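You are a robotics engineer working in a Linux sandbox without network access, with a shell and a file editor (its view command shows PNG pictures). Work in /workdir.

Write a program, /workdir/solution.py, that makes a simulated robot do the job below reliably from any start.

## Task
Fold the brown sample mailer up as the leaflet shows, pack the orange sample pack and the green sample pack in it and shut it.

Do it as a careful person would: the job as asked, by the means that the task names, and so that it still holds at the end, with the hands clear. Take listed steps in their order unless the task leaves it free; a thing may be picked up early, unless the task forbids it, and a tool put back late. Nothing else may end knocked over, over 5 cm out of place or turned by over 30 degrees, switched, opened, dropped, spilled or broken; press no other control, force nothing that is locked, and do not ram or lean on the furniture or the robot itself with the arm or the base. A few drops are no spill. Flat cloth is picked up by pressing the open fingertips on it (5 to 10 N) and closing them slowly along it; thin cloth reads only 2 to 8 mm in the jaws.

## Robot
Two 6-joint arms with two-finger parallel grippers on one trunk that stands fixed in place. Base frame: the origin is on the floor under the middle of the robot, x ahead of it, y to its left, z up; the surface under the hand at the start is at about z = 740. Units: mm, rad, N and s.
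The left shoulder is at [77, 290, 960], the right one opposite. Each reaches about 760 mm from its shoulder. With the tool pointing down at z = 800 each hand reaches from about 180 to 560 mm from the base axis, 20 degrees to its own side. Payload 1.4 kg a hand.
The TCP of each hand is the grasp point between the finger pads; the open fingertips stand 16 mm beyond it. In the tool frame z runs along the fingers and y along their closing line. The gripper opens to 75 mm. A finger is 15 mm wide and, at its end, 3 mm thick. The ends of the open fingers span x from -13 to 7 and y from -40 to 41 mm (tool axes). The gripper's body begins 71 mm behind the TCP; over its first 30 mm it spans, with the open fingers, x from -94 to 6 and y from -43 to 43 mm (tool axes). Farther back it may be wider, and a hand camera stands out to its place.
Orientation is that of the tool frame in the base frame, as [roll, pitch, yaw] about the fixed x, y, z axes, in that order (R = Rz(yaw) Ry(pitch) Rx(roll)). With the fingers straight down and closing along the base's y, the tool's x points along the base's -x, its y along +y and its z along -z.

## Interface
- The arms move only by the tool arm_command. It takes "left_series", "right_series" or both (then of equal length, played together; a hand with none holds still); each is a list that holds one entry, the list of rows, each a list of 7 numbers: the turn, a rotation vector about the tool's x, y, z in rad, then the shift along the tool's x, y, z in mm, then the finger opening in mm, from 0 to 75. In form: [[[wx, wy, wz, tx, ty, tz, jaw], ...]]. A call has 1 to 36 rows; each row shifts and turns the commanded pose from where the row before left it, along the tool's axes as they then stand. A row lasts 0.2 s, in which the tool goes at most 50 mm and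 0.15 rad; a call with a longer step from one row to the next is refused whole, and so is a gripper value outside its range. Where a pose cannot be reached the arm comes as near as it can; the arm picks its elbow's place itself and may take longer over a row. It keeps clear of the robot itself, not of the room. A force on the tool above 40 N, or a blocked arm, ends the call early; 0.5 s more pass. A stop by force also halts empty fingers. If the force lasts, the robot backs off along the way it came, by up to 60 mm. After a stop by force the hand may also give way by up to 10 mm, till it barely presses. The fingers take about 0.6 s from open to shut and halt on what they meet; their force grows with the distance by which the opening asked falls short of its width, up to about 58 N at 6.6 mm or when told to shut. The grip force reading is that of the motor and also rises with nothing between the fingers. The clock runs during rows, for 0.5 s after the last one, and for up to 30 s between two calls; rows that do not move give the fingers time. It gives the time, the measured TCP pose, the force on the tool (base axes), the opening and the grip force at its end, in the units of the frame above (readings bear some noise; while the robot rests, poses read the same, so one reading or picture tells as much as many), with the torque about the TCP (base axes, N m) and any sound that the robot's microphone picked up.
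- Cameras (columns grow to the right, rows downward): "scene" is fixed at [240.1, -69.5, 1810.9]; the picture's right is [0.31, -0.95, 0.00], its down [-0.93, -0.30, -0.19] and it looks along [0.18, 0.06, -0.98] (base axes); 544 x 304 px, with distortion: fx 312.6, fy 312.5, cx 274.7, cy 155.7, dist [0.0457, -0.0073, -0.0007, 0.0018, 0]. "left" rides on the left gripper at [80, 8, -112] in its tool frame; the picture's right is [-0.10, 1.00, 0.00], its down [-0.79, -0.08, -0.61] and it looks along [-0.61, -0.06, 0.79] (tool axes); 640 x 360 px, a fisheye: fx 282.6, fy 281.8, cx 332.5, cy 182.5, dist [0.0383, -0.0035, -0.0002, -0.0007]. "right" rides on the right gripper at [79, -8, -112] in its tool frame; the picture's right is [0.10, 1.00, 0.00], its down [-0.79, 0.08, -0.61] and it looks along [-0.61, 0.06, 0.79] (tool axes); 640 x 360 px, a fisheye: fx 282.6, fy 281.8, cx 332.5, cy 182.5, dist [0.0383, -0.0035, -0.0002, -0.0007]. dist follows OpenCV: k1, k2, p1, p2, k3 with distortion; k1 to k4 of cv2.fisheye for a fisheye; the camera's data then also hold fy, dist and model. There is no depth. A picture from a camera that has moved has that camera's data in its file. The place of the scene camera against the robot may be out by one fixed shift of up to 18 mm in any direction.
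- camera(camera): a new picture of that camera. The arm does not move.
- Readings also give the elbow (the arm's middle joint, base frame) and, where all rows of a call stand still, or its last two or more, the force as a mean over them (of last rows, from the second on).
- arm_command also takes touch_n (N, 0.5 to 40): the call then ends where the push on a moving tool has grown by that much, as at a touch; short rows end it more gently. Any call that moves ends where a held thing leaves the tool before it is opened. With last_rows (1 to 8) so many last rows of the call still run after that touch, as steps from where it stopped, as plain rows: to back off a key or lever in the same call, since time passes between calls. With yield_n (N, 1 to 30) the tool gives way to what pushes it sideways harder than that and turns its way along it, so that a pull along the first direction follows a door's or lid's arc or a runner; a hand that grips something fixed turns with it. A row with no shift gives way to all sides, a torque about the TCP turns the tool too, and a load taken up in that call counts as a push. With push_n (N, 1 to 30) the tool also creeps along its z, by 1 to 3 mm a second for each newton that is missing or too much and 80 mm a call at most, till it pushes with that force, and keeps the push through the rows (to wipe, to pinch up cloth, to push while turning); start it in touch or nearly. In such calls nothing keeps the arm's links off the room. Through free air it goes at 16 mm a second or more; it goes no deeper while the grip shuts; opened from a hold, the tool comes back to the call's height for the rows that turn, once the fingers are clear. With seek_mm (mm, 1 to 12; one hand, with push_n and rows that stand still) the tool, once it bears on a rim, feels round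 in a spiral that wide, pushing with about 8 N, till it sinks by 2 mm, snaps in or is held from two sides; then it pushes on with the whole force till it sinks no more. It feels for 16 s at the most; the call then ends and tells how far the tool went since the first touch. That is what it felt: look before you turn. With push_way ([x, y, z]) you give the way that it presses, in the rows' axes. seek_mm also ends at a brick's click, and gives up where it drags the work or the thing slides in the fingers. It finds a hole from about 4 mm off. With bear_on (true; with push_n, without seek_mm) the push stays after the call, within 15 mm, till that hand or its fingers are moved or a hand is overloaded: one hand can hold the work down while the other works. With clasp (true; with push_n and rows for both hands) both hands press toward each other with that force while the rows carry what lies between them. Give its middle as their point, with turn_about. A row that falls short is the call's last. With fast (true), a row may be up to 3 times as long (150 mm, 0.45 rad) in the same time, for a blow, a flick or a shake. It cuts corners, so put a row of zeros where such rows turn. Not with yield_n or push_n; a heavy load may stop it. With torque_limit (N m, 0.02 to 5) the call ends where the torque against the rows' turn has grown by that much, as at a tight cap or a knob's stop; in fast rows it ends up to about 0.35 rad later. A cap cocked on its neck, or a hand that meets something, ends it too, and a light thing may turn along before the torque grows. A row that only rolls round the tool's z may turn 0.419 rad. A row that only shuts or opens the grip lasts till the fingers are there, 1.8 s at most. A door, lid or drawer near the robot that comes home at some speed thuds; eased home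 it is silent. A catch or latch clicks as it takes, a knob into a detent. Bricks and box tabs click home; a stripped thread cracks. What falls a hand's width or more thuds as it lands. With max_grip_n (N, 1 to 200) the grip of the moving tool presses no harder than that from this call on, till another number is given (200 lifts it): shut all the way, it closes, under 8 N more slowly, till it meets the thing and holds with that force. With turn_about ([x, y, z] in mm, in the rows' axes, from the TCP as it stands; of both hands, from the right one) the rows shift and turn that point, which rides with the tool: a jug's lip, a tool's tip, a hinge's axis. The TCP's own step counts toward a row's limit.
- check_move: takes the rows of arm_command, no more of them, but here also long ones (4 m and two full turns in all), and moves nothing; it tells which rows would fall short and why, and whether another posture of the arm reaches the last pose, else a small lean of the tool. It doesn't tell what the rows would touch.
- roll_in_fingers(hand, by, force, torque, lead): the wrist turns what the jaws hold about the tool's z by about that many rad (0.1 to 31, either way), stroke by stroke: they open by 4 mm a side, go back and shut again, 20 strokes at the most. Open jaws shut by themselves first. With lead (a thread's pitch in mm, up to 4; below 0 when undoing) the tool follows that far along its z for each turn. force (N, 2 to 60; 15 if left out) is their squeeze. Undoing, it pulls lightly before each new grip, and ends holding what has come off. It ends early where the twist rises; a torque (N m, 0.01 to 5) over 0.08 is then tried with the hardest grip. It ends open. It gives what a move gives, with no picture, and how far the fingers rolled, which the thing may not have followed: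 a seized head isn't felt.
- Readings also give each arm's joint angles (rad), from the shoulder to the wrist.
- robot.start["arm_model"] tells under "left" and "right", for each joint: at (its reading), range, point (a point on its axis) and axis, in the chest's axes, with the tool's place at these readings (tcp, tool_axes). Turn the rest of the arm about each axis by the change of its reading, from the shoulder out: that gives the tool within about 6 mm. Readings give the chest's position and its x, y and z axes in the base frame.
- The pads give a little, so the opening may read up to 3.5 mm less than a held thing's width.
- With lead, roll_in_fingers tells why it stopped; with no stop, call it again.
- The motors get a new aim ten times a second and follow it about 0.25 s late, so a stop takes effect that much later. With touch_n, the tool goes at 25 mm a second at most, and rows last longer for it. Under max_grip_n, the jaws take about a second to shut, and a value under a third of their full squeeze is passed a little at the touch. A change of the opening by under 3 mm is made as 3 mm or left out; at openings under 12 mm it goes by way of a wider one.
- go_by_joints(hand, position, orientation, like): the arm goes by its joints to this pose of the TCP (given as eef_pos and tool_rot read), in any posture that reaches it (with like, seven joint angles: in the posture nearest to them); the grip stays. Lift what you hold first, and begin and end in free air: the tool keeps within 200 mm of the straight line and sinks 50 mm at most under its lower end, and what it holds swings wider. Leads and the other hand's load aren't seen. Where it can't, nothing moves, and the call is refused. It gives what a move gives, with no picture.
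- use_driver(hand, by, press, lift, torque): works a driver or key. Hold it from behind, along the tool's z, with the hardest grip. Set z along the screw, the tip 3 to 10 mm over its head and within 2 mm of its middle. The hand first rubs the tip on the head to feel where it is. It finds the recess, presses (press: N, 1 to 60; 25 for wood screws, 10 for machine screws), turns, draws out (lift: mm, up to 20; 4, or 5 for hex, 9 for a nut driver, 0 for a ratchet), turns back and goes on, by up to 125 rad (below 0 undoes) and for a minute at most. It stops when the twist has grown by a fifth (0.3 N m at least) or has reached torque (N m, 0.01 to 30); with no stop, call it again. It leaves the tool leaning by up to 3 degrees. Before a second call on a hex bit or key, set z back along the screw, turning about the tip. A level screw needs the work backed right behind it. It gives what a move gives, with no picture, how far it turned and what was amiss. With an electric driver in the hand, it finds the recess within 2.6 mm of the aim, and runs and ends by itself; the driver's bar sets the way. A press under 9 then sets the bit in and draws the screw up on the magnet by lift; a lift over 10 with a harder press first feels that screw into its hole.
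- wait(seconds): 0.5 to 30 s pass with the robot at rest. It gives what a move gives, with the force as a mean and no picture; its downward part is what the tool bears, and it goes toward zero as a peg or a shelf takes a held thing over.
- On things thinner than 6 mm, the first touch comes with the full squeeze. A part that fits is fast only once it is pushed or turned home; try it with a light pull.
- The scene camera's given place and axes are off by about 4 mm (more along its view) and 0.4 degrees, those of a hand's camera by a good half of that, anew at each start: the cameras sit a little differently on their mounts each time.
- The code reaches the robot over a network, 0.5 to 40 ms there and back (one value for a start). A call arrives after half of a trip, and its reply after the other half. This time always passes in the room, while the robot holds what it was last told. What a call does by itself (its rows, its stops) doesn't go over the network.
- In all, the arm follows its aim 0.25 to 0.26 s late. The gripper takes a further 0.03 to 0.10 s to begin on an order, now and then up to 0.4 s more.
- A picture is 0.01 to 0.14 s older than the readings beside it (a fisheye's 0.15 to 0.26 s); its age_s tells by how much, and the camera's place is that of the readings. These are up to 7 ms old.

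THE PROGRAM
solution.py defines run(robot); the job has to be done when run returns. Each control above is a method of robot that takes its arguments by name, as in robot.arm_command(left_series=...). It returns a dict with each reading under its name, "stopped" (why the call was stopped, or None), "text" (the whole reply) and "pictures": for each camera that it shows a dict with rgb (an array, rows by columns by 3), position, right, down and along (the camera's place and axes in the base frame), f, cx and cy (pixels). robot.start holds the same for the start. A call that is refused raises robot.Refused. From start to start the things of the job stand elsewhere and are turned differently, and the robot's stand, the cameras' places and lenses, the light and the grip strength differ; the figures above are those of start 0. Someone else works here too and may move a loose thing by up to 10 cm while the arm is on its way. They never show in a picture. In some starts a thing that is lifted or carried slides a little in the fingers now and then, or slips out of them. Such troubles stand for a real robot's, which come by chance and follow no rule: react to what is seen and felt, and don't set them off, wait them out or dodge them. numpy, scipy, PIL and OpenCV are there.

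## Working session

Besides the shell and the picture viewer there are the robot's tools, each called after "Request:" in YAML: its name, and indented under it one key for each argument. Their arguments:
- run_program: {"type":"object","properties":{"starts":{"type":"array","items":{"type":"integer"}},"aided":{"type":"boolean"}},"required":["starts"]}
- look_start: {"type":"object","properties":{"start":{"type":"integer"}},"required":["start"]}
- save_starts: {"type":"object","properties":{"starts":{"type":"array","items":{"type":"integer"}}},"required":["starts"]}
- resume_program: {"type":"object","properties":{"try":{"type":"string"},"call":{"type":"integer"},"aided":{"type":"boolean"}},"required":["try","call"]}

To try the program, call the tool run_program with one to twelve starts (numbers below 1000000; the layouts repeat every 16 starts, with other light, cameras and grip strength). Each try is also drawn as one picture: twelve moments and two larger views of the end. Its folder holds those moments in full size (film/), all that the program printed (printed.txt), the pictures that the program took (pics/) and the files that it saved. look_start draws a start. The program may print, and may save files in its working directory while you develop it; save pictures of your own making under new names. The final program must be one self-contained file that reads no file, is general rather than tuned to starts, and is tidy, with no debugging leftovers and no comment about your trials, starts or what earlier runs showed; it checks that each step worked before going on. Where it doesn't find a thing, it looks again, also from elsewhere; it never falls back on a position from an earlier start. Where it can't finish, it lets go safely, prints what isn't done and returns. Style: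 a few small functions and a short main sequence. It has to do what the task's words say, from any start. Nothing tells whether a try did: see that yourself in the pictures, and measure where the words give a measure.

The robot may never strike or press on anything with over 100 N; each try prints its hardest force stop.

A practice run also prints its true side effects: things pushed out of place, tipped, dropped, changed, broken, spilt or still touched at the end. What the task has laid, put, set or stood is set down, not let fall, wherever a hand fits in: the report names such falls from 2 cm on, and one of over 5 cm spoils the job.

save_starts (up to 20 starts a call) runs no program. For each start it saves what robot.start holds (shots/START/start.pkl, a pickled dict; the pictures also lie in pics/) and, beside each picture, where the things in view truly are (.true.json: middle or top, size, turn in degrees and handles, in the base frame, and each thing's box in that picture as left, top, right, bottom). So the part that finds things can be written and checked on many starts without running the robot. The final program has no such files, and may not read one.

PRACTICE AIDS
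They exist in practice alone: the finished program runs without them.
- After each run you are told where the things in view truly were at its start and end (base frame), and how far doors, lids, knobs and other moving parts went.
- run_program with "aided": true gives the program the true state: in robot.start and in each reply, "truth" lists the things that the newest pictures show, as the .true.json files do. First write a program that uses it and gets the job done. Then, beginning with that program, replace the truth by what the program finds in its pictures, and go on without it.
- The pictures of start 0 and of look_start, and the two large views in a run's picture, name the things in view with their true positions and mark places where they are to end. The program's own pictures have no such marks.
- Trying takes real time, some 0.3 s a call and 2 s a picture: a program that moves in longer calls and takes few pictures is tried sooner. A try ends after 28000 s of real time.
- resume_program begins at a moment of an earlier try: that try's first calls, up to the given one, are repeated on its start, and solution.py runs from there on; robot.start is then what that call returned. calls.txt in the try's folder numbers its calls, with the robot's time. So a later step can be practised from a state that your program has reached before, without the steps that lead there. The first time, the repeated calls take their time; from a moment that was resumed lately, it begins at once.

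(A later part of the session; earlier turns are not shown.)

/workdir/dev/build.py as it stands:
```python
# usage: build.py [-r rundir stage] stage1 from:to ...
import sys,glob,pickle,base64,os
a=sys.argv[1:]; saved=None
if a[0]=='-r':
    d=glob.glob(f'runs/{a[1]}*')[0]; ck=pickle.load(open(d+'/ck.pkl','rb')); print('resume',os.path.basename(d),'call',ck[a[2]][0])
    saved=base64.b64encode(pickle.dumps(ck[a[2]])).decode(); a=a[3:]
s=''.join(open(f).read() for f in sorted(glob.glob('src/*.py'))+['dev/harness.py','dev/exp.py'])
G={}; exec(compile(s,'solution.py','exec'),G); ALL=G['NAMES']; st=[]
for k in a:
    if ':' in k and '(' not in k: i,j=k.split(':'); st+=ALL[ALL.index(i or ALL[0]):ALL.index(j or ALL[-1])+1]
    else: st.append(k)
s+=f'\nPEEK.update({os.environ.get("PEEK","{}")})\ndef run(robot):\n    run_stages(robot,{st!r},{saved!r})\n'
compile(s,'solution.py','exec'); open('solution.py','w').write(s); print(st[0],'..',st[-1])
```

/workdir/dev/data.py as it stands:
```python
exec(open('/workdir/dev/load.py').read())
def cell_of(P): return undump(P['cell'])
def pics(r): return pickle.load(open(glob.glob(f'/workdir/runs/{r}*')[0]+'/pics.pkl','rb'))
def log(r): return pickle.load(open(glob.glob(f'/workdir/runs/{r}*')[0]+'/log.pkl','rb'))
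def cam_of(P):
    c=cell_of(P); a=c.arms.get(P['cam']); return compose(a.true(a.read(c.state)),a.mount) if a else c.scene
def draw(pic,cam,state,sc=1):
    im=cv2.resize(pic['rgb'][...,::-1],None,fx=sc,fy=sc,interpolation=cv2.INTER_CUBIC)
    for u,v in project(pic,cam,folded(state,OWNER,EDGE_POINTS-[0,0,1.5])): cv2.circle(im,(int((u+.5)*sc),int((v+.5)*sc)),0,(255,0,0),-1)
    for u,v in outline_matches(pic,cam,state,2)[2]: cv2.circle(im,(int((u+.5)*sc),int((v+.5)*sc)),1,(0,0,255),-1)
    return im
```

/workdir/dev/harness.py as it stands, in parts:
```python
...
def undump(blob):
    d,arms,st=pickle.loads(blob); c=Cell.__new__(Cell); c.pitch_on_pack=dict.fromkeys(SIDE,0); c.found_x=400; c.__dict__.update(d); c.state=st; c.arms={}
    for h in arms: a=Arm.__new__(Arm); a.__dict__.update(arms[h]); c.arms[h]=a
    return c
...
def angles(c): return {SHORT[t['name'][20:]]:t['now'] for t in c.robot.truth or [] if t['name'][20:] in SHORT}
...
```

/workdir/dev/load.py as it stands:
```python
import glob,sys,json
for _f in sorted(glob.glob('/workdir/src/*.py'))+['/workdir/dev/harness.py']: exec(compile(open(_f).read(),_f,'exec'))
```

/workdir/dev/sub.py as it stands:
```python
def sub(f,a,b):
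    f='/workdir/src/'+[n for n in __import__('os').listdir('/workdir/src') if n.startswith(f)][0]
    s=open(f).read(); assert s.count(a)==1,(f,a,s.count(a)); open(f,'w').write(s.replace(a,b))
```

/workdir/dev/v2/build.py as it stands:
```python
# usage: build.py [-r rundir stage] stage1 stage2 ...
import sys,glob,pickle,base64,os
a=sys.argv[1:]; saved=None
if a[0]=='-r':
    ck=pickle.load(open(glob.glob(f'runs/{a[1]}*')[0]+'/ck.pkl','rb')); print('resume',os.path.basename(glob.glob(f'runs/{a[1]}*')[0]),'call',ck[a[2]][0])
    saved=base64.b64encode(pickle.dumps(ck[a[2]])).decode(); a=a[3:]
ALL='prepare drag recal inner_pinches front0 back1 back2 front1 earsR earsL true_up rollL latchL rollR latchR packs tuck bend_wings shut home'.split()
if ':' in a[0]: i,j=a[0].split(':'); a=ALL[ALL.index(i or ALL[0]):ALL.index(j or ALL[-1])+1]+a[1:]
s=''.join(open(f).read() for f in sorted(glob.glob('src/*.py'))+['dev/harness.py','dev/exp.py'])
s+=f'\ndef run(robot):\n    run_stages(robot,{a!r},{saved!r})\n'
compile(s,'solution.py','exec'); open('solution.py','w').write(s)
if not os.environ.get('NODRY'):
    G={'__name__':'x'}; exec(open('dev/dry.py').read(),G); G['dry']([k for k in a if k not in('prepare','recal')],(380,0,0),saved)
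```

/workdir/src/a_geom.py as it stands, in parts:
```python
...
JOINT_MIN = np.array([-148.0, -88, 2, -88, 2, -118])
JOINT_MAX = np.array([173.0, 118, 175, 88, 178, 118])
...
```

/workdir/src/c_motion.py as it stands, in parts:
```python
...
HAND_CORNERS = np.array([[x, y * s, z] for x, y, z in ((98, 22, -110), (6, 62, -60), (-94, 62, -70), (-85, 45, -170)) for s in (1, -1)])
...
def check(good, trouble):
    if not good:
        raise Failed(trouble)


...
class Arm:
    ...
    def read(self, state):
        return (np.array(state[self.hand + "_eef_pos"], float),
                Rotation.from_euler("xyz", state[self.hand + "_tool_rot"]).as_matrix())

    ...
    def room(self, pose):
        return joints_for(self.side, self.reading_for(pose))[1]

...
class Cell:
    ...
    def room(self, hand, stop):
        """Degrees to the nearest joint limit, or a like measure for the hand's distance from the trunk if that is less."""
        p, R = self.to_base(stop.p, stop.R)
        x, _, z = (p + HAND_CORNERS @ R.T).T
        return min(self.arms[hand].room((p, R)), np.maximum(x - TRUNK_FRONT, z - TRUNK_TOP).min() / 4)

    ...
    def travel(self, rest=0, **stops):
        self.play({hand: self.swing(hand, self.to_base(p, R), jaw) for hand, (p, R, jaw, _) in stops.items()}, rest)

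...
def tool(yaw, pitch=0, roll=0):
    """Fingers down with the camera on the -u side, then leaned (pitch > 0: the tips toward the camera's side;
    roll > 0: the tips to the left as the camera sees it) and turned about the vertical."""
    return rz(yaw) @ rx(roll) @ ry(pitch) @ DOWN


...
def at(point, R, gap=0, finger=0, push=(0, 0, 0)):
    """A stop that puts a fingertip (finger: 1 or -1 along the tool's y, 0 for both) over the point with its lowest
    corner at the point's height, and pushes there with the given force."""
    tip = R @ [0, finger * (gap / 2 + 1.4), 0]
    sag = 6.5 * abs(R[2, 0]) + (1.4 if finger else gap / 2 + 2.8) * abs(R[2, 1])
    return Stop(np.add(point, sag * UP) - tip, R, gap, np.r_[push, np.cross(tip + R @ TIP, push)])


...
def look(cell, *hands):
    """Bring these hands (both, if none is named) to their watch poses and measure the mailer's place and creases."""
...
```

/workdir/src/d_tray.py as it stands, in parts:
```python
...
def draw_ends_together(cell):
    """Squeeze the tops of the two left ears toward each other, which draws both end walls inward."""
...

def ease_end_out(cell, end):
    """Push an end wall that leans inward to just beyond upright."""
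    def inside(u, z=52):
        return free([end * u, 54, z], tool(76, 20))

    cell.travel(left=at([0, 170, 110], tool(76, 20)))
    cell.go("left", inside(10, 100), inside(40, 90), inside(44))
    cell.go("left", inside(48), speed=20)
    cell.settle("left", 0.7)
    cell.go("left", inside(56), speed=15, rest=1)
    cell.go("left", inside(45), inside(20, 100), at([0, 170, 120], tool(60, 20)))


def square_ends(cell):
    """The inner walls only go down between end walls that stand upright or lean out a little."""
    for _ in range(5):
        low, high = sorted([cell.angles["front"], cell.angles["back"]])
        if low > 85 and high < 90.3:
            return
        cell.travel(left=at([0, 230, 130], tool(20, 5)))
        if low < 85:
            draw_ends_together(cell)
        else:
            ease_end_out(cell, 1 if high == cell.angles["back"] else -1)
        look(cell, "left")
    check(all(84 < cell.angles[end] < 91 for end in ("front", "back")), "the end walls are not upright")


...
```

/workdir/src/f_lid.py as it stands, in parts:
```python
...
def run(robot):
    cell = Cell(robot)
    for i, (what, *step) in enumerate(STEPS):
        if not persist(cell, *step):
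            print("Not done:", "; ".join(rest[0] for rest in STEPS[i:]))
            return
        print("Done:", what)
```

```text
truly, at the end (base frame, mm): brown sample mailer right wall top middle [356.0, -93.0, 805.0], turned to 89.3 degrees (shut 90.0, open 0.0); brown sample mailer left wall top middle [353.0, 97.0, 805.0], turned to 86.6 degrees (shut 90.0, open 0.0); brown sample mailer right outer wall middle [356.0, -97.0, 773.0], turned to 89.6 degrees (shut 90.0, open 0.0); brown sample mailer right lid wing middle [356.0, -84.0, 779.0], turned to 91.9 degrees (shut 90.0, open 0.0); brown sample mailer left outer wall middle [353.0, 100.0, 773.0], turned to 89.6 degrees (shut 90.0, open 0.0); brown sample mailer right inner wall middle [356.0, -90.0, 774.0], turned to 90.0 degrees (shut 90.0, open 0.0); brown sample mailer left lid wing middle [353.0, 87.0, 779.0], turned to 93.6 degrees (shut 90.0, open 0.0); brown sample mailer left inner wall middle [353.0, 93.0, 774.0], turned to 92.8 degrees (shut 90.0, open 0.0); brown sample mailer lid middle [355.0, 2.0, 802.0], turned to 91.1 degrees (shut 90.0, open 0.0); brown sample mailer back wall middle [415.0, 3.0, 773.0], turned to 91.1 degrees (shut 90.0, open 0.0); brown sample mailer front wall middle [292.0, 1.0, 773.0], turned to 89.3 degrees (shut 90.0, open 0.0)
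truly, parts that move: brown sample mailer right outer wall turns from 90 (shut) to 0 (open) degrees: 0 at the start, -0.1 to 90.4 on the way, 89.6 at the end; brown sample mailer left back ear turns from 90 (shut) to 0 (open) degrees: 0 at the start, -78.9 to 154 on the way, 89.5 at the end; brown sample mailer right wall top turns from 90 (shut) to 0 (open) degrees: 0 at the start, -0.6 to 91 on the way, 89.3 at the end; brown sample mailer left outer wall turns from 90 (shut) to 0 (open) degrees: 0 at the start, -0.1 to 90.5 on the way, 89.6 at the end; brown sample mailer right inner wall turns from 90 (shut) to 0 (open) degrees: 0 at the start, 0 to 123.3 on the way, 90 at the end; brown sample mailer right front ear turns from 90 (shut) to 0 (open) degrees: -0 at the start, -34 to 156 on the way, 89.5 at the end; brown sample mailer left wall top turns from 90 (shut) to 0 (open) degrees: 0 at the start, -0.8 to 90.6 on the way, 86.6 at the end; brown sample mailer back wall turns from 90 (shut) to 0 (open) degrees: -0 at the start, -0.4 to 161.5 on the way, 91.1 at the end
Trouble: the wall slipped from the fingers
Trouble: the orange pack is not in the tray
END shut_lid 1084.1

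start 216: the program ran to its end; ended at 956 s after 565 calls; force stops 0; side effects: none; picture: runs/129_start216/film.png
truly, at the start (base frame, mm): brown sample mailer middle [374.0, 146.0, 741.0], turned -128.0 degrees; orange sample pack middle [479.0, 496.0, 749.0], turned 142.0 degrees; brown sample mailer inside top [377.0, 144.0, 743.0], turned -128.0 degrees; green sample pack middle [417.0, -227.0, 749.0], turned -145.0 degrees; brown sample mailer front wall middle [300.0, 202.0, 741.0], turned to 0.0 degrees (shut 90.0, open 0.0); brown sample mailer left front ear middle [375.0, 299.0, 741.0], turned to -0.0 degrees (shut 90.0, open 0.0); brown sample mailer left outer wall middle [453.0, 249.0, 741.0], turned to 0.0 degrees (shut 90.0, open 0.0); brown sample mailer right front ear middle [226.0, 105.0, 741.0], turned to -0.0 degrees (shut 90.0, open 0.0); brown sample mailer left wall top middle [474.0, 277.0, 741.0], turned to 0.0 degrees (shut 90.0, open 0.0); brown sample mailer left inner wall middle [495.0, 304.0, 741.0], turned to 0.0 degrees (shut 90.0, open 0.0); brown sample mailer right outer wall middle [295.0, 43.0, 741.0], turned to 0.0 degrees (shut 90.0, open 0.0); brown sample mailer back wall middle [448.0, 89.0, 741.0], turned to -0.0 degrees (shut 90.0, open 0.0); brown sample mailer left back ear middle [521.0, 187.0, 741.0], turned to 0.0 degrees (shut 90.0, open 0.0); brown sample mailer right wall top middle [273.0, 15.0, 741.0], turned to 0.0 degrees (shut 90.0, open 0.0); brown sample mailer right back ear middle [372.0, -7.0, 741.0], turned to 0.0 degrees (shut 90.0, open 0.0); brown sample mailer right inner wall middle [252.0, -12.0, 741.0], turned to 0.0 degrees (shut 90.0, open 0.0)
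truly, at the end (base frame, mm): brown sample mailer left wall top middle [381.0, 107.0, 805.0], turned to 87.9 degrees (shut 90.0, open 0.0); brown sample mailer right wall top middle [382.0, -84.0, 805.0], turned to 89.1 degrees (shut 90.0, open 0.0); brown sample mailer left outer wall middle [381.0, 110.0, 773.0], turned to 89.6 degrees (shut 90.0, open 0.0); brown sample mailer left lid wing middle [381.0, 96.0, 779.0], turned to 94.9 degrees (shut 90.0, open 0.0); brown sample mailer left inner wall middle [381.0, 103.0, 774.0], turned to 91.4 degrees (shut 90.0, open 0.0); brown sample mailer right outer wall middle [382.0, -87.0, 773.0], turned to 89.6 degrees (shut 90.0, open 0.0); brown sample mailer right lid wing middle [382.0, -76.0, 779.0], turned to 89.2 degrees (shut 90.0, open 0.0); brown sample mailer right inner wall middle [382.0, -80.0, 774.0], turned to 90.3 degrees (shut 90.0, open 0.0); brown sample mailer lid middle [382.0, 11.0, 802.0], turned to 91.2 degrees (shut 90.0, open 0.0); brown sample mailer back wall middle [442.0, 12.0, 773.0], turned to 91.0 degrees (shut 90.0, open 0.0); brown sample mailer front wall middle [320.0, 11.0, 773.0], turned to 89.3 degrees (shut 90.0, open 0.0)
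truly, parts that move: brown sample mailer front wall turns from 90 (shut) to 0 (open) degrees: 0 at the start, 0 to 155.6 on the way, 89.3 at the end; brown sample mailer left front ear turns from 90 (shut) to 0 (open) degrees: -0 at the start, -60.9 to 157.7 on the way, 89.5 at the end; brown sample mailer left outer wall turns from 90 (shut) to 0 (open) degrees: 0 at the start, -0.1 to 90.4 on the way, 89.6 at the end; brown sample mailer right front ear turns from 90 (shut) to 0 (open) degrees: -0 at the start, -60.9 to 152.7 on the way, 89.5 at the end; brown sample mailer left wall top turns from 90 (shut) to 0 (open) degrees: 0 at the start, -0.5 to 90.6 on the way, 87.9 at the end; brown sample mailer left inner wall turns from 90 (shut) to 0 (open) degrees: 0 at the start, -0.1 to 127.7 on the way, 91.4 at the end; brown sample mailer right outer wall turns from 90 (shut) to 0 (open) degrees: 0 at the start, -0.1 to 90.4 on the way, 89.6 at the end; brown sample mailer back wall turns from 90 (shut) to 0 (open) degrees: -0 at the start, -0.5 to 161.4 on the way, 91 at the end
END shut_lid 956.3
```

```bash
cd /workdir; cat > dev/tb.py <<'EOF'
# tb.py RUN [before] [after] [regex]: the log round each trouble
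import sys,glob,re,subprocess
b=int(sys.argv[2]) if len(sys.argv)>2 else 5; a=int(sys.argv[3]) if len(sys.argv)>3 else 0; pat=sys.argv[4] if len(sys.argv)>4 else ''
for d in sorted(glob.glob(f'/workdir/runs/{sys.argv[1]}*')):
    n=0
    for l in open(d+'/log.txt'):
        m=re.match(r'(\d+) ',l)
        if m: n=int(m[1])
        if l.startswith('Trouble') and re.search(pat,l):
            o=subprocess.run(['python3','/workdir/dev/p.py',d.split('/')[-1],str(n-b),str(n+a)],capture_output=True,text=True).stdout
            print('\n'.join(x[:135] for x in o.split('\n') if x and ' watch:' not in x and ' settle:' not in x))
EOF
python3 dev/tb.py 129 4 0 'stopped'; python3 dev/tb.py 129 14 0 'not in the tray'
```

```text
# 129_start210
61 take_pack: L[-2 310 80] e[-3 2 0] f[3 0 0] g75/0
62 PACK orange [-16 356 94] true [-17 355 9 94]
63 take_pack: L[-14 338 39] e[-5 0 -1] f[0 -1 2] g75/0
64 PACK orange [-16 351 94] true [-17 355 9 94]
[call 65 left hand out of reach, approached as far as the arm can: row 3 (row 3: the arm would meet the robot's body; short by 8 mm and
65 take_pack: L[-17 349 22] e[0 -3 6] f[0 -1 2] g75/0
Trouble: a move was stopped: out of reach
# 129_start212
230 pinch_up: R[-91 32 2] e[-4 -3 -2] f[-3 0 2] g75/0
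231 pinch_up: R[-97 26 -6] e[-11 -9 -8] f[2 3 28] g75/0
232 pinch_up: R[-99 27 -5] e[-10 -8 -8] f[3 2 27] g70/0
233 pinch_up: R[-90 28 11] e[-3 -8 -8] f[-1 0 27] g65/8 F=26
[call 234 stopped: stopped in row 7 (right hand): the force on the tool passed its limit]
234 pinch_up: R[-86 31 21] e[-6 -4 -8] f[5 1 4] g58/0 F=12
Trouble: a move was stopped: stopped in row 7 (right hand): the force on the tool passed its limit at 40 N (the readings are from after
# 129_start210
548 PACK orange [-18 440 0] true [-24 439 9 0]
549 take_pack: L[-29 442 33] f[1 1 1] g75/0
550 PACK orange [-18 439 0] true [-24 439 9 0]
551 take_pack: L[-20 440 5] e[-2 1 -1] f[-3 -1 2] g75/0
555 take_pack: L[-18 440 7] f[0 1 0] g44/13
556 lift: L[-16 439 95] e[2 0 2] f[2 2 -1] g32/0
557 lift: L[-17 439 94] f[-3 -2 -2] g12/0 R[18 -219 225] f[3 0 0] g75/0
558 lift: L[-19 439 92] f[-4 -2 0] g0/0 R[18 -218 225] f[-4 -1 -2] g75/0
562 LOOK [386 -2 -1] moved [2 -1 0] err[-2 0 0] F=88(90) B=93(90)
Trouble: the orange pack is not in the tray
# 129_start215
500 take_pack: L[-33 438 5] f[1 0 0] g44/11
501 lift: L[-27 440 93] e[5 3 0] f[0 0 -2] g44/12
502 lower_pack: L[-5 342 99] e[5 112 -2] f[0 0 1] g14/0
503 lower_pack: L[-11 228 104] e[-1 -2 2] f[0 0 -2] g0/0 R[13 -217 224] f[4 -1 2] g74/0
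504 lower_pack: L[14 4 78] e[-6 4 -4] f[4 -3 -1] g0/0
505 lower_pack: L[20 -3 97] e[3 -3 -1] f[2 0 -2] g0/0
506 stow_pack: L[1 70 114] e[1 0 3] f[-1 0 -1] g75/0
507 PACK orange None true [-19 389 9 160]
508 stow_pack: L[-10 231 112] f[4 -1 -1] g75/0
512 LOOK [388 -2 0]
Trouble: the orange pack is not in the tray
```

```bash
cd /workdir && cat src/e_packs.py
```

```text
# ---------------------------------------------------------------- the packs (each hand has the one on its side)

def see_pack(cell, hand):
    """Place (u, v, yaw) of the hand's pack, if its camera shows it."""
    found = find_pack(*cell.view(hand)[:2], PACK[hand], cell.shape())
    if found is not None:
        return np.r_[(found[:2] - cell.place[:2]) @ cell.frame()[1][:2, :2], (found[2] - cell.place[2]) % 180]


def seek_pack(cell, hand):
    for x, y, pitch in ((340, 370, -10), (300, 330, 10), (380, 300, -25), (330, 480, 0), (350, 200, 0)):
        pose = np.array([x, y * SIDE[hand], TABLE + 225]), tool(0, pitch)
        cell.play({hand: cell.swing(hand, pose, 75)}, rest=3, max_grip_n=200)
        pack = see_pack(cell, hand)
        if pack is not None:
            return pack
    raise Failed("the %s pack is not to be seen" % PACK[hand])


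def holds_pack(cell, hand):
    return cell.arms[hand].jaw == 0 and cell.gap(hand) > 16


def in_tray(pack):
    return pack is not None and abs(pack[0]) < 48 and abs(pack[1]) < 70


def take_pack(cell, hand, pack):
    """Close in on the pack, seeing it anew on the way, and grip it across."""
    def around(R, back):
        return at(np.r_[pack[:2], 5] + R @ [back / 5, 0, -back], R, 75)

    def merit(choice):
        room = min(8, *(cell.room(hand, around(choice[0], b)) for b in (0, 90)))
        return room - 0.01 * norm(choice[0] - cell.aim(hand)[1]) * (back < 80)

    back = 80
    for _ in range(10):
        R, pitch = max(((tool(pack[2] + half, pitch, roll), pitch)
                        for roll in (0, -12, 12) for pitch in (-25, -10, 5, 20) for half in (0, 180)), key=merit)
        cell.travel(**{hand: around(R, back)}, rest=3)
        before, pack = pack, see_pack(cell, hand)
        if pack is None:
            lift(cell, hand, 110)
            pack, back = seek_pack(cell, hand), 80
        elif norm(pack[:2] - before[:2]) > 15 or abs(sin(pack[2] - before[2])) > 0.15:
            back = 80
        elif back > 30:
            back = 30
        else:
            cell.go(hand, around(R, 0), speed=50)
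            cell.settle(hand, 1.5)
            cell.grip(hand, 0, 10)
            if holds_pack(cell, hand):
                cell.pitch_on_pack[hand] = pitch
                return
            cell.grip(hand, 75)
            back = 80
    raise Failed("the %s pack cannot be gripped" % PACK[hand])


def put_aside(cell, hand, high):
    """Carry the held pack clear of the folding and set it down. Tells whether it stayed in the fingers."""
    p, R = cell.from_base((np.r_[ASIDE[hand], 800], tool(0, cell.pitch_on_pack[hand])))
    lift(cell, hand, high)
    cell.go(hand, at([*p[:2], high], R))
    held = holds_pack(cell, hand)
    if held:
        cell.go(hand, at([*p[:2], 5], R), speed=40, rest=1)
        cell.grip(hand, 70)
    lift(cell, hand, 70)
    watch(cell, hand)
    return held


def clear_pack(cell, hand):
    take_pack(cell, hand, seek_pack(cell, hand))
    check(put_aside(cell, hand, 22), "the pack slipped")


def lower_pack(cell, hand, over):
    """Set the held pack down across the tray: the orange one at the back, the green one before it."""
    s = SIDE[hand]
    cell.travel(**{hand: over(-10, 100, v=230 * s)})
    cell.go(hand, over(0, 95), over(20 * s, 80, -15 * s))
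    u, lean = (28, -15) if s > 0 else (-13, 0)
    for stop in [over(27 * s, z, -15 * s) for z in (40, 24, 13)] + [over(u, 9 - lean / 4, lean)]:
        if holds_pack(cell, hand) and cell.pressure(hand) < 9:
            cell.go(hand, stop, speed=40, rest=1)
    if holds_pack(cell, hand):
        cell.grip(hand, 50)
    (p, R), jaw = cell.aim(hand), cell.arms[hand].jaw
    cell.go(hand, free([p[0] - R[0, 2] * 0.7 * (98 - p[2]), 0, 98], R, jaw))


def stow_pack(cell, hand):
    def over(u, z, lean=0, v=0, jaw=0):
        return at([u, v, z], ry(lean) @ tool(-90 * s, cell.pitch_on_pack[hand]))._replace(jaw=jaw)

    s, pack = SIDE[hand], seek_pack(cell, hand)
    if not in_tray(pack):
        take_pack(cell, hand, pack)
        if cell.pitch_on_pack[hand] > 0:
            put_aside(cell, hand, 22)
            raise Failed("the grip on the pack does not suit the tray")
        lift(cell, hand, 93)
        if holds_pack(cell, hand):
            lower_pack(cell, hand, over)
            cell.go(hand, over(0, 110, v=70 * s, jaw=75), rest=3)
            pack = see_pack(cell, hand)
            cell.go(hand, over(-10, 110, v=230 * s, jaw=75))
    look(cell)
    check(in_tray(pack), "the %s pack is not in the tray" % PACK[hand])


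def clear_front(cell):
    """Slide back a pack that lies where the tuck flap has to go down."""
    R = ry(-20) @ tool(90, -25)
    for hand in ("left", "right", "right"):
        pack = see_pack(cell, hand)
        if pack is None or abs(pack[0]) > 60 or abs(pack[1]) > 70:
            continue
        edge = pack[0] - 50 * abs(cos(pack[2])) - 22.5 * abs(sin(pack[2]))
        if edge < -53:
            u, to = pack[0] + 5, pack[0] + 5 - 38 - edge
            clamp(cell, "left")
            cell.travel(right=at([u - 25, -130, 120], R))
            cell.go("right", at([u - 15, -50, 85], R), at([u - 2, -20, 32], R))
            cell.go("right", at([u, -20, 22], R, push=-2 * UP), at([to, -20, 22], R, push=(2, 0, -2)), speed=25, rest=1)
            cell.go("right", at([to, -20, 30], R), at([-40, -50, 85], R), at([-50, -130, 120], R))
            watch(cell, "right")
            unclamp(cell, "left")
            look(cell)
```

```bash
cd /workdir && python3 dev/tb.py 129 13 7 'slipped from'; python3 dev/p.py 129_start211 raise_front square_ends 'LOOK|Trouble|==' | cut -c1-120
```

```text
# 129_start211
282 raise_front: R[-113 -27 32] e[-5 -2 -4] f[-10 -2 -1] F=35
283 overbend: R[-112 -27 33] e[-4 -2 -4] f[-12 -5 0]
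284 overbend: R[-106 -26 41] e[-6 -1 -3] f[-13 -6 2] F=45
285 overbend: R[-104 -26 43] e[-4 -2 -1] f[-14 -7 4] F=48
286 overbend: R[-66 -20 62] e[24 6 13] f[-5 -3 0] F=86
287 overbend: R[-39 -12 78] e[40 14 24] f[-2 -2 1] F=43
288 overbend: R[-33 -19 72] e[36 6 17] f[-3 -1 0]
289 overbend: R[-33 -21 66] e[27 4 10] f[-3 -1 2]
290 overbend: R[-32 -24 60] e[20 1 5] f[-3 -1 2]
291 overbend: R[-30 -25 54] e[13 0 2] f[-3 -1 1]
292 overbend: R[-23 -24 50] e[12 0 2] f[-3 -1 1]
293 overbend: R[-17 -25 45] e[12 0 2] f[-2 0 2]
294 overbend: R[-14 -28 35] e[8 -2 -1] f[-3 -1 2]
295 overbend: R[-12 -28 27] e[6 -3 -2] f[-3 0 3]
Trouble: the wall slipped from the fingers
296 let_go: L[12 4 6] e[6 -7 5] f[-1 3 7] |[1 -2 0]|
297 let_go: L[8 8 85] e[2 -3 3] f[0 0 -2] |[1 -2 0]|
299 let_go: R[-9 -27 29] e[2 0 -1] f[0 1 -3] |[1 -2 0]|
300 let_go: R[-6 -25 113] e[6 2 1] f[0 1 -1] |[1 -2 0]|
# 129_start215
296 touch_down: R[-128 -30 4] e[2 -5 -4] f[-3 -3 8]
297 raise_front: R[-109 -28 34] e[-1 -3 -3] f[-10 -2 -2] |[3 -1 0]| F=36
298 overbend: R[-108 -28 34] e[0 -2 -3] f[-11 -4 -1] |[3 -1 0]|
299 overbend: R[-102 -28 41] e[-3 -3 -3] f[-11 -5 1] |[3 -1 0]| F=45
300 overbend: R[-95 -27 47] e[-5 -2 -2] f[-16 -9 8] |[4 -1 0]| F=54
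301 overbend: R[-57 -23 62] e[22 2 8] f[-6 -3 1] |[4 -1 0]| F=93
302 overbend: R[-36 -20 71] e[33 5 16] f[-3 -2 2] |[4 -1 0]| F=48
303 overbend: R[-29 -22 68] e[31 3 12] f[-3 -1 1] |[4 -1 0]|
304 overbend: R[-29 -26 60] e[22 -1 5] f[-3 -1 1] |[4 -1 0]|
305 overbend: R[-25 -28 55] e[18 -2 3] f[-3 -1 1] |[4 -1 0]|
306 overbend: R[-20 -27 50] e[15 -2 2] f[-3 0 2] |[4 -1 0]|
307 overbend: R[-14 -28 44] e[14 -3 1] f[-3 -2 3] |[4 -1 0]|
308 overbend: R[-11 -27 36] e[12 -2 0] f[-2 -2 2] |[4 -1 0]|
309 overbend: R[-8 -30 26] e[9 -4 -2] f[-3 -2 1] |[4 -1 0]|
Trouble: the wall slipped from the fingers
310 let_go: L[16 4 5] e[4 -7 2] f[1 0 6] |[4 -1 0]|
311 let_go: L[13 8 85] e[2 -3 1] f[1 -1 -2] |[4 -1 0]|
313 let_go: R[-1 -29 30] e[6 0 0] f[-1 -1 -2] |[4 -1 0]|
314 let_go: R[1 -29 113] e[8 0 1] f[0 0 -2] |[4 -1 0]|
# 129_start211
== raise_front call 251 t 376
260 LOOK [375 0 -1] moved [-11 0 -1] B=86
269 LOOK [388 1 -1] moved [2 1 -1]
Trouble: the wall slipped from the fingers
305 LOOK [388 0 -1] F=42
340 LOOK [387 -1 -1] moved [-2 -1 0] err[2 0 0] F=92 lid=-42 LFe=-24(-30) RFe=-30
== fold_earsR call 340 t 489
343 LOOK [389 -2 -1] moved [2 0 0] LFe=-25(-30)
352 LOOK [389 -2 -1] F=86 LFe=-25(-30) RFe=90
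361 LOOK [389 -2 -1] B=83 LFe=-25(-30) RBe=89(94)
== fold_earsL call 361 t 555
367 LOOK [389 -2 -1] LFe=-29 RBe=89(94)
373 LOOK [389 -2 -1] RBe=89(94)
382 LOOK [389 -2 -1] LFe=89 RBe=89(94)
391 LOOK [389 -2 -1] LBe=87(94) RBe=89(94)
== square_ends call 391 t 632
400 LOOK [389 -3 -1] F=91 B=90 LBe=87(94) Li=17 RBe=89(94)
411 LOOK [390 -2 -1] LBe=87(94) RBe=89(94)
423 LOOK [390 -1 -1] B=82 LBe=87(94) RBe=89(94)
432 LOOK [389 -2 -1] B=90 LBe=87(94) RBe=89(94)
443 LOOK [390 -1 -1] LBe=87(94) RBe=89(94)
Trouble: the end walls are not upright
450 LOOK [390 -1 -1] err[-2 0 0] LBe=86(94) RBe=89(94)
460 LOOK [390 0 -1] err[-2 0 0] LBe=86(94) RBe=89(94)
473 LOOK [389 -1 -1] LBe=87(94) RBe=89(94)
486 LOOK [389 -1 -1] LBe=86(94) RBe=89(94)
499 LOOK [389 -1 -1] LBe=86(94) RBe=89(94)
512 LOOK [389 -1 -1] LBe=86(94) RBe=89(94)
```

```bash
cd /workdir && python3 - <<'EOF'
exec(open('dev/data.py').read())
import pickle
P=pickle.load(open('runs/129_start211/pics.pkl','rb'))
def ang(T,n): return next((t['now'] for t in T or [] if t['name'].endswith(n)),None)
for p in P:
    if 388<p['n']<560 and p['cam']=='scene' and 'shape' in p: print(p['n'],p['shape'][3:5].round(1),[ang(p['truth'],n) for n in('front wall','back wall','left front ear','right front ear','left back ear')])
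for e in log('129_start211'):
    if 400<e['n']<409 or 474<e['n']<484: print(e['n'],e['who'][0],e['tip']['left'][0].round(),e['aim']['left'][0].round(),np.round(e['state']['left_wrist_force']),[ang(e['state'].get('truth'),n) for n in('front wall','back wall','left front ear')])
EOF
for d in runs/12[049]_*; do echo -n "$(basename $d):$(awk '/== square_ends/{p=1} /== close_sideL/{p=0} p&&/LOOK/{n++} END{print n+0}' $d/log.txt) "; done
```

```text
391 [86.1 82.7] [86.6, 82.3, 90.4, 90.4, 94.5]
400 [91.1 90.4] [92.1, 90.7, 90.4, 90.4, 94.4]
411 [89.6 90.4] [89.9, 90.6, 90.4, 90.4, 94.4]
423 [89.7 82.3] [89.8, 81.8, 90.4, 90.4, 94.4]
432 [91.8 90.3] [92.1, 90.5, 90.4, 90.4, 94.4]
443 [91.2 90.1] [91.7, 90.5, 90.4, 90.4, 94.4]
450 [92.1 89.9] [None, None, 90.4, 90.3, 94.4]
460 [91.9 90. ] [None, None, 90.4, 90.3, 94.4]
473 [91.1 90. ] [None, None, 90.4, 90.3, 94.4]
486 [91.2 90.1] [None, None, 90.4, 90.3, 94.4]
499 [91.3 89.9] [None, None, 90.4, 90.3, 94.4]
512 [90.  90.1] [None, None, 90.4, 90.3, 94.4]
518 [89.9 90. ] [89.9, 90.4, 90.4, 90.3, 94.4]
549 [89.9 90.8] [89.9, 90.3, 89.7, 90.3, 89.7]
401 square_ends [  3. 229. 130.] [ -0. 230. 131.] [-5.  1. -0.] [92.1, 90.6, 90.4]
402 ease_end_out [ -0. 170. 110.] [ -0. 170. 112.] [ 4. -0. -1.] [92.1, 90.6, 90.4]
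403 ease_end_out [-45.  54.  51.] [-44.  54.  52.] [-0.  1.  1.] [92.1, 90.6, 90.4]
404 ease_end_out [-46.  53.  50.] [-48.  54.  52.] [ 5. -1. -2.] [92.1, 90.6, 90.4]
405 settle [-47.  54.  51.] [-48.  54.  52.] [ 2. -1. -2.] [92.1, 90.6, 90.4]
406 settle [-48.  54.  52.] [-48.  54.  52.] [ 2. -2. -2.] [92.1, 90.6, 90.4]
407 ease_end_out [-57.  54.  53.] [-56.  54.  52.] [ 4. -1. -1.] [89.9, 90.6, 90.4]
408 ease_end_out [  1. 170. 123.] [  0. 170. 122.] [-4. -0. -1.] [89.9, 90.6, 90.4]
475 ease_end_out [  2. 170. 110.] [ -0. 170. 112.] [ 2. -1. -1.] [91.0, 90.5, 90.4]
476 ease_end_out [-46.  54.  49.] [-44.  54.  52.] [-0. -0.  2.] [91.0, 90.5, 90.4]
477 ease_end_out [-46.  53.  50.] [-48.  54.  52.] [ 3. -1. -2.] [91.0, 90.5, 90.4]
478 settle [-50.  55.  51.] [-48.  54.  52.] [ 4. -2. -2.] [91.0, 90.5, 90.4]
479 settle [-45.  53.  53.] [-48.  54.  52.] [-3.  3.  1.] [91.0, 90.5, 90.4]
480 settle [-49.  53.  52.] [-48.  54.  52.] [ 4. -1. -2.] [91.0, 90.5, 90.4]
481 settle [-49.  55.  52.] [-48.  54.  52.] [ 3. -1. -2.] [91.0, 90.5, 90.4]
482 ease_end_out [-55.  55.  51.] [-56.  54.  52.] [ 4. -0. -1.] [91.0, 90.5, 90.4]
483 ease_end_out [  4. 171. 122.] [  0. 170. 122.] [-4. -1.  1.] [91.0, 90.5, 90.4]
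120_start10:1 120_start11:7 120_start12:2 120_start13:0 120_start14:3 120_start15:3 120_start9:2 124_start1:1 124_start11:2 124_start13:2 124_start16:1 124_start19:1 124_start20:1 124_start25:1 124_start6:2 129_start205:2 129_start206:1 129_start207:1 129_start208:1 129_start209:2 129_start210:5 129_start211:11 129_start212:1 129_start215:1 129_start216:2 
```

```bash
cd /workdir && python3 - <<'EOF'
exec(open('dev/sub.py').read())
sub('d_','def ease_end_out(cell, end):','def ease_end_out(cell, end, reach):')
sub('d_','inside(56), speed=15','inside(reach), speed=15')
sub('d_','''    for _ in range(5):
        low, high = sorted([cell.angles["front"], cell.angles["back"]])
        if low > 85 and high < 90.3:
            return
        cell.travel(left=at([0, 230, 130], tool(20, 5)))
        if low < 85:
            draw_ends_together(cell)
        else:
            ease_end_out(cell, 1 if high == cell.angles["back"] else -1)
        look(cell, "left")
    check(all(84 < cell.angles[end] < 91 for end in ("front", "back")), "the end walls are not upright")''','''    reach = {"front": 56, "back": 56}
    for _ in range(7):
        low, high = sorted(reach, key=cell.angles.get)
        if cell.angles[low] > 85 and cell.angles[high] < 90.3:
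            return
        cell.travel(left=at([0, 230, 130], tool(20, 5)))
        if cell.angles[low] > 85:
            ease_end_out(cell, 1 if high == "back" else -1, reach[high])
            look(cell, "left")
            reach[high] += np.interp(cell.angles[high], [84, 88, 90.3], [-2, 0, 1.2])
        else:
            draw_ends_together(cell)
            look(cell, "left")
    check(all(84 < cell.angles[end] < 91 for end in reach), "the end walls are not upright")''')
EOF
python3 - <<'EOF'
exec(open('/workdir/dev/data.py').read())
for e in log('129_start210'):
    if 58<e['n']<90 and e['who'][0]=='take_pack':
        s=e['state']; p=np.array(s['left_eef_pos']); R=Rotation.from_euler('xyz',s['left_tool_rot']).as_matrix(); C=p+HAND_CORNERS@R.T
        print(e['n'],p,np.degrees(s['left_tool_rot']).round(),np.degrees(s['left_joint angles']).round(),C[C[:,0].argmin()].round(),[str(v)[:260] for k,v in s.items() if 'out of reach' in k])
print(JOINT_MIN,JOINT_MAX)
import re
for d in sorted(glob.glob('/workdir/runs/1[12]*')):
    try:
        for e in log(d.split('/')[-1]):
            for k,v in e['state'].items():
                if 'out of reach' in k: h=k.split()[0]; print(d[14:],e['who'][0],str(v)[7:70],np.round(e['state'][h+'_eef_pos']),np.degrees(e['state'][h+'_joint angles']).round())
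    except Exception: pass
EOF
```

```text
59 [260.4 363.6 852.2] [-166.   -6.  103.] [ -3.  10.   0. 128.  58.  93. -79.] [217. 352. 926.] []
61 [229.3 295.1 837.6] [163.  25. -86.] [  8.   6.   0. 135.  61. 110. 109.] [187. 342. 954.] []
63 [213.8 321.2 796.4] [163.  25. -86.] [  1.  10.   0. 143.  47. 112. 102.] [172. 368. 913.] []
65 [209.7 330.9 779.2] [163.  25. -86.] [ -2.  12.   0. 146.  41. 113.  99.] [167. 378. 896.] ["row 3 (row 3: the arm would meet the robot's body; short by 8.0 mm and 0.0 rad)"]
77 [231.  295.  836.9] [163.  25. -86.] [  8.   7.   0. 135.  61. 110. 109.] [189. 342. 954.] []
79 [218.1 322.5 794.9] [163.  25. -88.] [  1.  10.   0. 143.  46. 113. 100.] [177. 284. 861.] []
81 [209.2 335.4 773.4] [163.  25. -88.] [ -3.  14.   0. 147.  38. 114.  97.] [168. 297. 839.] []
82 [208.2 335.8 772. ] [163.  25. -89.] [ -3.  14.   0. 147.  37. 114.  96.] [167. 298. 838.] []
[-148.  -88.    2.  -88.    2. -118.] [173. 118. 175.  88. 178. 118.]
115_start2 lift row 8: the arm would meet the other arm; short by 17.0 mm and 0 [382. -31. 829.] [ 35.  28.   0. 106.  26.  66. -49.]
115_start5 take_pack row 5: the arm would meet the robot's body; short by 14.0 mm an [ 234. -323.  886.] [ -4. -16.   0. 139.  49.  95.   5.]
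115_start5 take_pack row 5: the arm would meet the robot's body; short by 15.0 mm an [ 237. -326.  886.] [ -5. -16.   0. 139.  48.  95.   5.]
115_start5 take_pack row 5: the arm would meet the robot's body; short by 13.0 mm an [ 238. -326.  886.] [ -5. -17.   0. 140.  47.  95.   5.]
115_start5 take_pack row 5: the arm would meet the robot's body; short by 16.0 mm an [ 236. -325.  885.] [ -5. -16.   0. 139.  48.  95.   6.]
117_start11 square_ends (row 13: joint 4 at its end (1 is at the shoulder); short by 5. [508. 208. 928.] [10. 52.  0. 41. 81. 84. -6.]
129_start210 take_pack row 3: the arm would meet the robot's body; short by 8.0 mm and [210. 331. 779.] [ -2.  12.   0. 146.  41. 113.  99.]
```

```bash
cd /workdir && python3 - <<'EOF'
exec(open('/workdir/dev/data.py').read())
import pickle
c=undump(pickle.load(open('runs/129_start210/ck.pkl','rb'))['calibrate'][1]); c.place=np.zeros(3)
def best(x,y,yaw,rolls,pitches):
    out=[]
    for roll in rolls:
        for pitch in pitches:
            for half in (0,180):
                R=tool(yaw+half,pitch,roll)
                out.append((min(8,*(c.room('left',at(np.r_[x,y,5]+R@[b/5,0,-b],R,75)) for b in (0,90))),half,pitch,roll))
    return max(out,key=lambda o:o[0])
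for x in (170,200,230,260):
    print(x,' '.join('%d/%d'%(best(x,340,yaw,(0,-12,12),(-25,-10,5,20))[0],best(x,340,yaw,(0,-12,12,-22,22),(-25,-10,5,20,35,-40))[0]) for yaw in range(0,180,20)))
print(best(202,345,103,(0,-12,12),(-25,-10,5,20)))
EOF
grep -h "^[0-9]* PACK" runs/1[12]*/log.txt | wc -l; python3 - <<'EOF'
exec(open('/workdir/dev/data.py').read())
X=[]
for d in sorted(glob.glob('/workdir/runs/1[012]*')):
    try:
        L=[(e['state'][e['hands'][0]+'_eef_pos']) for e in log(d.split('/')[-1]) if e['who'][0]=='take_pack' and e['who'][-1]=='clear_pack' and e['state'][e['hands'][0]+'_eef_pos'][2]<775]
        if L: X.append(int(min(p[0] for p in L)))
    except Exception: pass
print(sorted(X))
EOF
```

```text
170 5/8 0/6 -3/2 -7/-2 -7/-3 -7/-3 -5/-2 -3/2 0/6
200 7/8 7/8 4/7 0/5 -2/1 -2/1 0/5 4/7 7/8
230 7/8 8/8 8/8 7/8 4/8 4/8 7/8 8/8 8/8
260 8/8 8/8 8/8 8/8 8/8 8/8 8/8 8/8 8/8
(np.float64(-1.3005682558445386), 0, -25, 12)
559
[208, 263, 264, 296, 317, 318, 324, 333, 334, 334, 335, 356, 362, 362, 377, 377, 378, 381, 382, 398, 404, 406, 406, 407, 410, 411, 418, 442, 442, 442, 443, 473, 473, 473, 482, 483, 485]
```

```bash
cd /workdir && python3 - <<'EOF'
exec(open('/workdir/dev/data.py').read())
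import pickle
c=undump(pickle.load(open('runs/129_start210/ck.pkl','rb'))['calibrate'][1]); c.place=np.zeros(3)
def best(x,y,yaw,rolls,pitches):
    return max(((min(8,*(c.room('left',at(np.r_[x,y,5]+tool(yaw+h,p,r)@[b/5,0,-b],tool(yaw+h,p,r),75)) for b in (0,90))),h,p,r) for r in rolls for p in pitches for h in (0,180)),key=lambda o:o[0])
for x in (170,200):
    print(x,' '.join('%d(%d,%d,%d)'%best(x,340,yaw,(0,-12,12),(-25,-10,5,20,35,-40)) for yaw in range(0,180,20)))
EOF
python3 dev/build.py -r 129_start211 fold_earsL square_ends:close_sideL
```

```text
170 8(0,35,0) 5(0,35,12) 0(0,35,12) -5(0,35,12) -7(180,5,-12) -7(180,5,-12) -5(180,35,-12) 0(180,35,-12) 5(180,35,-12)
200 8(0,35,0) 8(0,35,0) 7(0,35,12) 2(0,35,12) -2(0,35,12) -2(180,35,-12) 2(180,35,-12) 7(180,35,-12) 8(180,35,0)
resume 129_start211 call 391
square_ends .. close_sideL
```

Request:
resume_program:
  try: "129_start211"
  call: 391
  aided: true

```text
start 211: the program ran to its end; ended at 786 s after 80 calls; force stops 0; side effects: sample mailer is still touched; sample mailer left side is still touched; sample mailer left inner is still touched; sample mailer left roll is still touched; picture: runs/130_start211/film.png
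truly, at the start (base frame, mm): brown sample mailer middle [327.0, 114.0, 741.0], turned -60.0 degrees; orange sample pack middle [319.0, 405.0, 749.0], turned -79.0 degrees; brown sample mailer inside top [330.0, 116.0, 743.0], turned -60.0 degrees; green sample pack middle [425.0, -227.0, 749.0], turned 4.0 degrees; brown sample mailer left back ear middle [344.0, 266.0, 741.0], turned to 0.0 degrees (shut 90.0, open 0.0); brown sample mailer left outer wall middle [261.0, 227.0, 741.0], turned to 0.0 degrees (shut 90.0, open 0.0); brown sample mailer left wall top middle [244.0, 257.0, 741.0], turned to 0.0 degrees (shut 90.0, open 0.0); brown sample mailer left inner wall middle [227.0, 286.0, 741.0], turned to 0.0 degrees (shut 90.0, open 0.0); brown sample mailer back wall middle [407.0, 161.0, 741.0], turned to -0.0 degrees (shut 90.0, open 0.0); brown sample mailer left lid wing middle [431.0, 303.0, 741.0], turned to 0.0 degrees (shut 90.0, open 0.0); brown sample mailer left front ear middle [186.0, 174.0, 741.0], turned to -0.0 degrees (shut 90.0, open 0.0); brown sample mailer lid middle [486.0, 207.0, 741.0], turned to 0.0 degrees (shut 90.0, open 0.0); brown sample mailer front wall middle [247.0, 68.0, 741.0], turned to 0.0 degrees (shut 90.0, open 0.0); brown sample mailer right back ear middle [468.0, 55.0, 741.0], turned to 0.0 degrees (shut 90.0, open 0.0); brown sample mailer tuck flap middle [562.0, 251.0, 741.0], turned to -0.0 degrees (shut 90.0, open 0.0); brown sample mailer right outer wall middle [392.0, 2.0, 741.0], turned to 0.0 degrees (shut 90.0, open 0.0)
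truly, at the end (base frame, mm): brown sample mailer middle [395.0, 0.0, 741.0], turned -91.0 degrees; orange sample pack middle [368.0, 437.0, 749.0], turned 180.0 degrees; brown sample mailer inside top [399.0, 0.0, 743.0], turned -91.0 degrees; green sample pack middle [407.0, -385.0, 749.0], turned 0.0 degrees; brown sample mailer left outer wall middle [396.0, 98.0, 773.0], turned to 90.4 degrees (shut 90.0, open 0.0); brown sample mailer left inner wall middle [396.0, 91.0, 773.0], turned to 89.6 degrees (shut 90.0, open 0.0); brown sample mailer left back ear middle [430.0, 94.0, 772.0], turned to 90.0 degrees (shut 90.0, open 0.0); brown sample mailer left wall top middle [396.0, 94.0, 804.0], turned to 90.8 degrees (shut 90.0, open 0.0); brown sample mailer left front ear middle [362.0, 95.0, 772.0], turned to 90.0 degrees (shut 90.0, open 0.0); brown sample mailer right back ear middle [427.0, -94.0, 772.0], turned to 94.4 degrees (shut 90.0, open 0.0); brown sample mailer right front ear middle [359.0, -94.0, 772.0], turned to 90.3 degrees (shut 90.0, open 0.0); brown sample mailer front wall middle [333.0, 1.0, 773.0], turned to 89.9 degrees (shut 90.0, open 0.0); brown sample mailer back wall middle [456.0, -2.0, 773.0], turned to 90.3 degrees (shut 90.0, open 0.0); brown sample mailer right outer wall middle [392.0, -130.0, 742.0], turned to 0.0 degrees (shut 90.0, open 0.0); brown sample mailer left lid wing middle [500.0, 108.0, 849.0], turned to 0.3 degrees (shut 90.0, open 0.0); brown sample mailer right wall top middle [392.0, -165.0, 742.0], turned to -0.0 degrees (shut 90.0, open 0.0)
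truly, parts that move: brown sample mailer left back ear turns from 90 (shut) to 0 (open) degrees: 0 at the start, -78.9 to 160.9 on the way, 90 at the end; brown sample mailer left outer wall turns from 90 (shut) to 0 (open) degrees: 0 at the start, -0.1 to 90.5 on the way, 90.4 at the end; brown sample mailer left wall top turns from 90 (shut) to 0 (open) degrees: 0 at the start, -0.5 to 90.8 on the way, 90.8 at the end; brown sample mailer left inner wall turns from 90 (shut) to 0 (open) degrees: 0 at the start, 0 to 124.8 on the way, 89.6 at the end; brown sample mailer back wall turns from 90 (shut) to 0 (open) degrees: -0 at the start, -0.4 to 161.7 on the way, 90.3 at the end; brown sample mailer left lid wing turns from 90 (shut) to 0 (open) degrees: 0 at the start, 0 to 8.7 on the way, 0.3 at the end; brown sample mailer left front ear turns from 90 (shut) to 0 (open) degrees: -0 at the start, -55.6 to 154.2 on the way, 90 at the end; brown sample mailer lid turns from 90 (shut) to 0 (open) degrees: 0 at the start, -82.2 to 13 on the way, -44.1 at the end
END close_sideL 785.6
```

```bash
cd /workdir && python3 dev/p.py 130 '' '' 'LOOK|Trouble|==' | cut -c1-100; cat src/*.py > solution.py && cp solution.py final_v2.py && python3 -c "import solution" && python3 -m pyflakes solution.py 2>&1 | head -5; wc -l solution.py
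```

```text
# 130_start211
== square_ends call 391 t 632
400 LOOK [389 -3 -1] F=91 B=91 lid=-43 LFe=90 LBe=87(94) Li=17 RFe=90 RBe=89(94) Ri=15
410 LOOK [390 -2 -1] LBe=87(94) RBe=89(94)
423 LOOK [391 -1 -1] err[-2 -1 0] B=82 LBe=87(94) RBe=89(94)
432 LOOK [389 -2 -1] moved [-2 -1 0] B=90 LBe=87(94) RBe=89(94)
444 LOOK [390 -1 -1] LBe=87(94) RBe=89(94)
== close_sideL call 444 t 742
447 LOOK [390 -1 -1] LBe=87(94) RBe=89(94)
python3.13: No module named pyflakes
1493 solution.py
```

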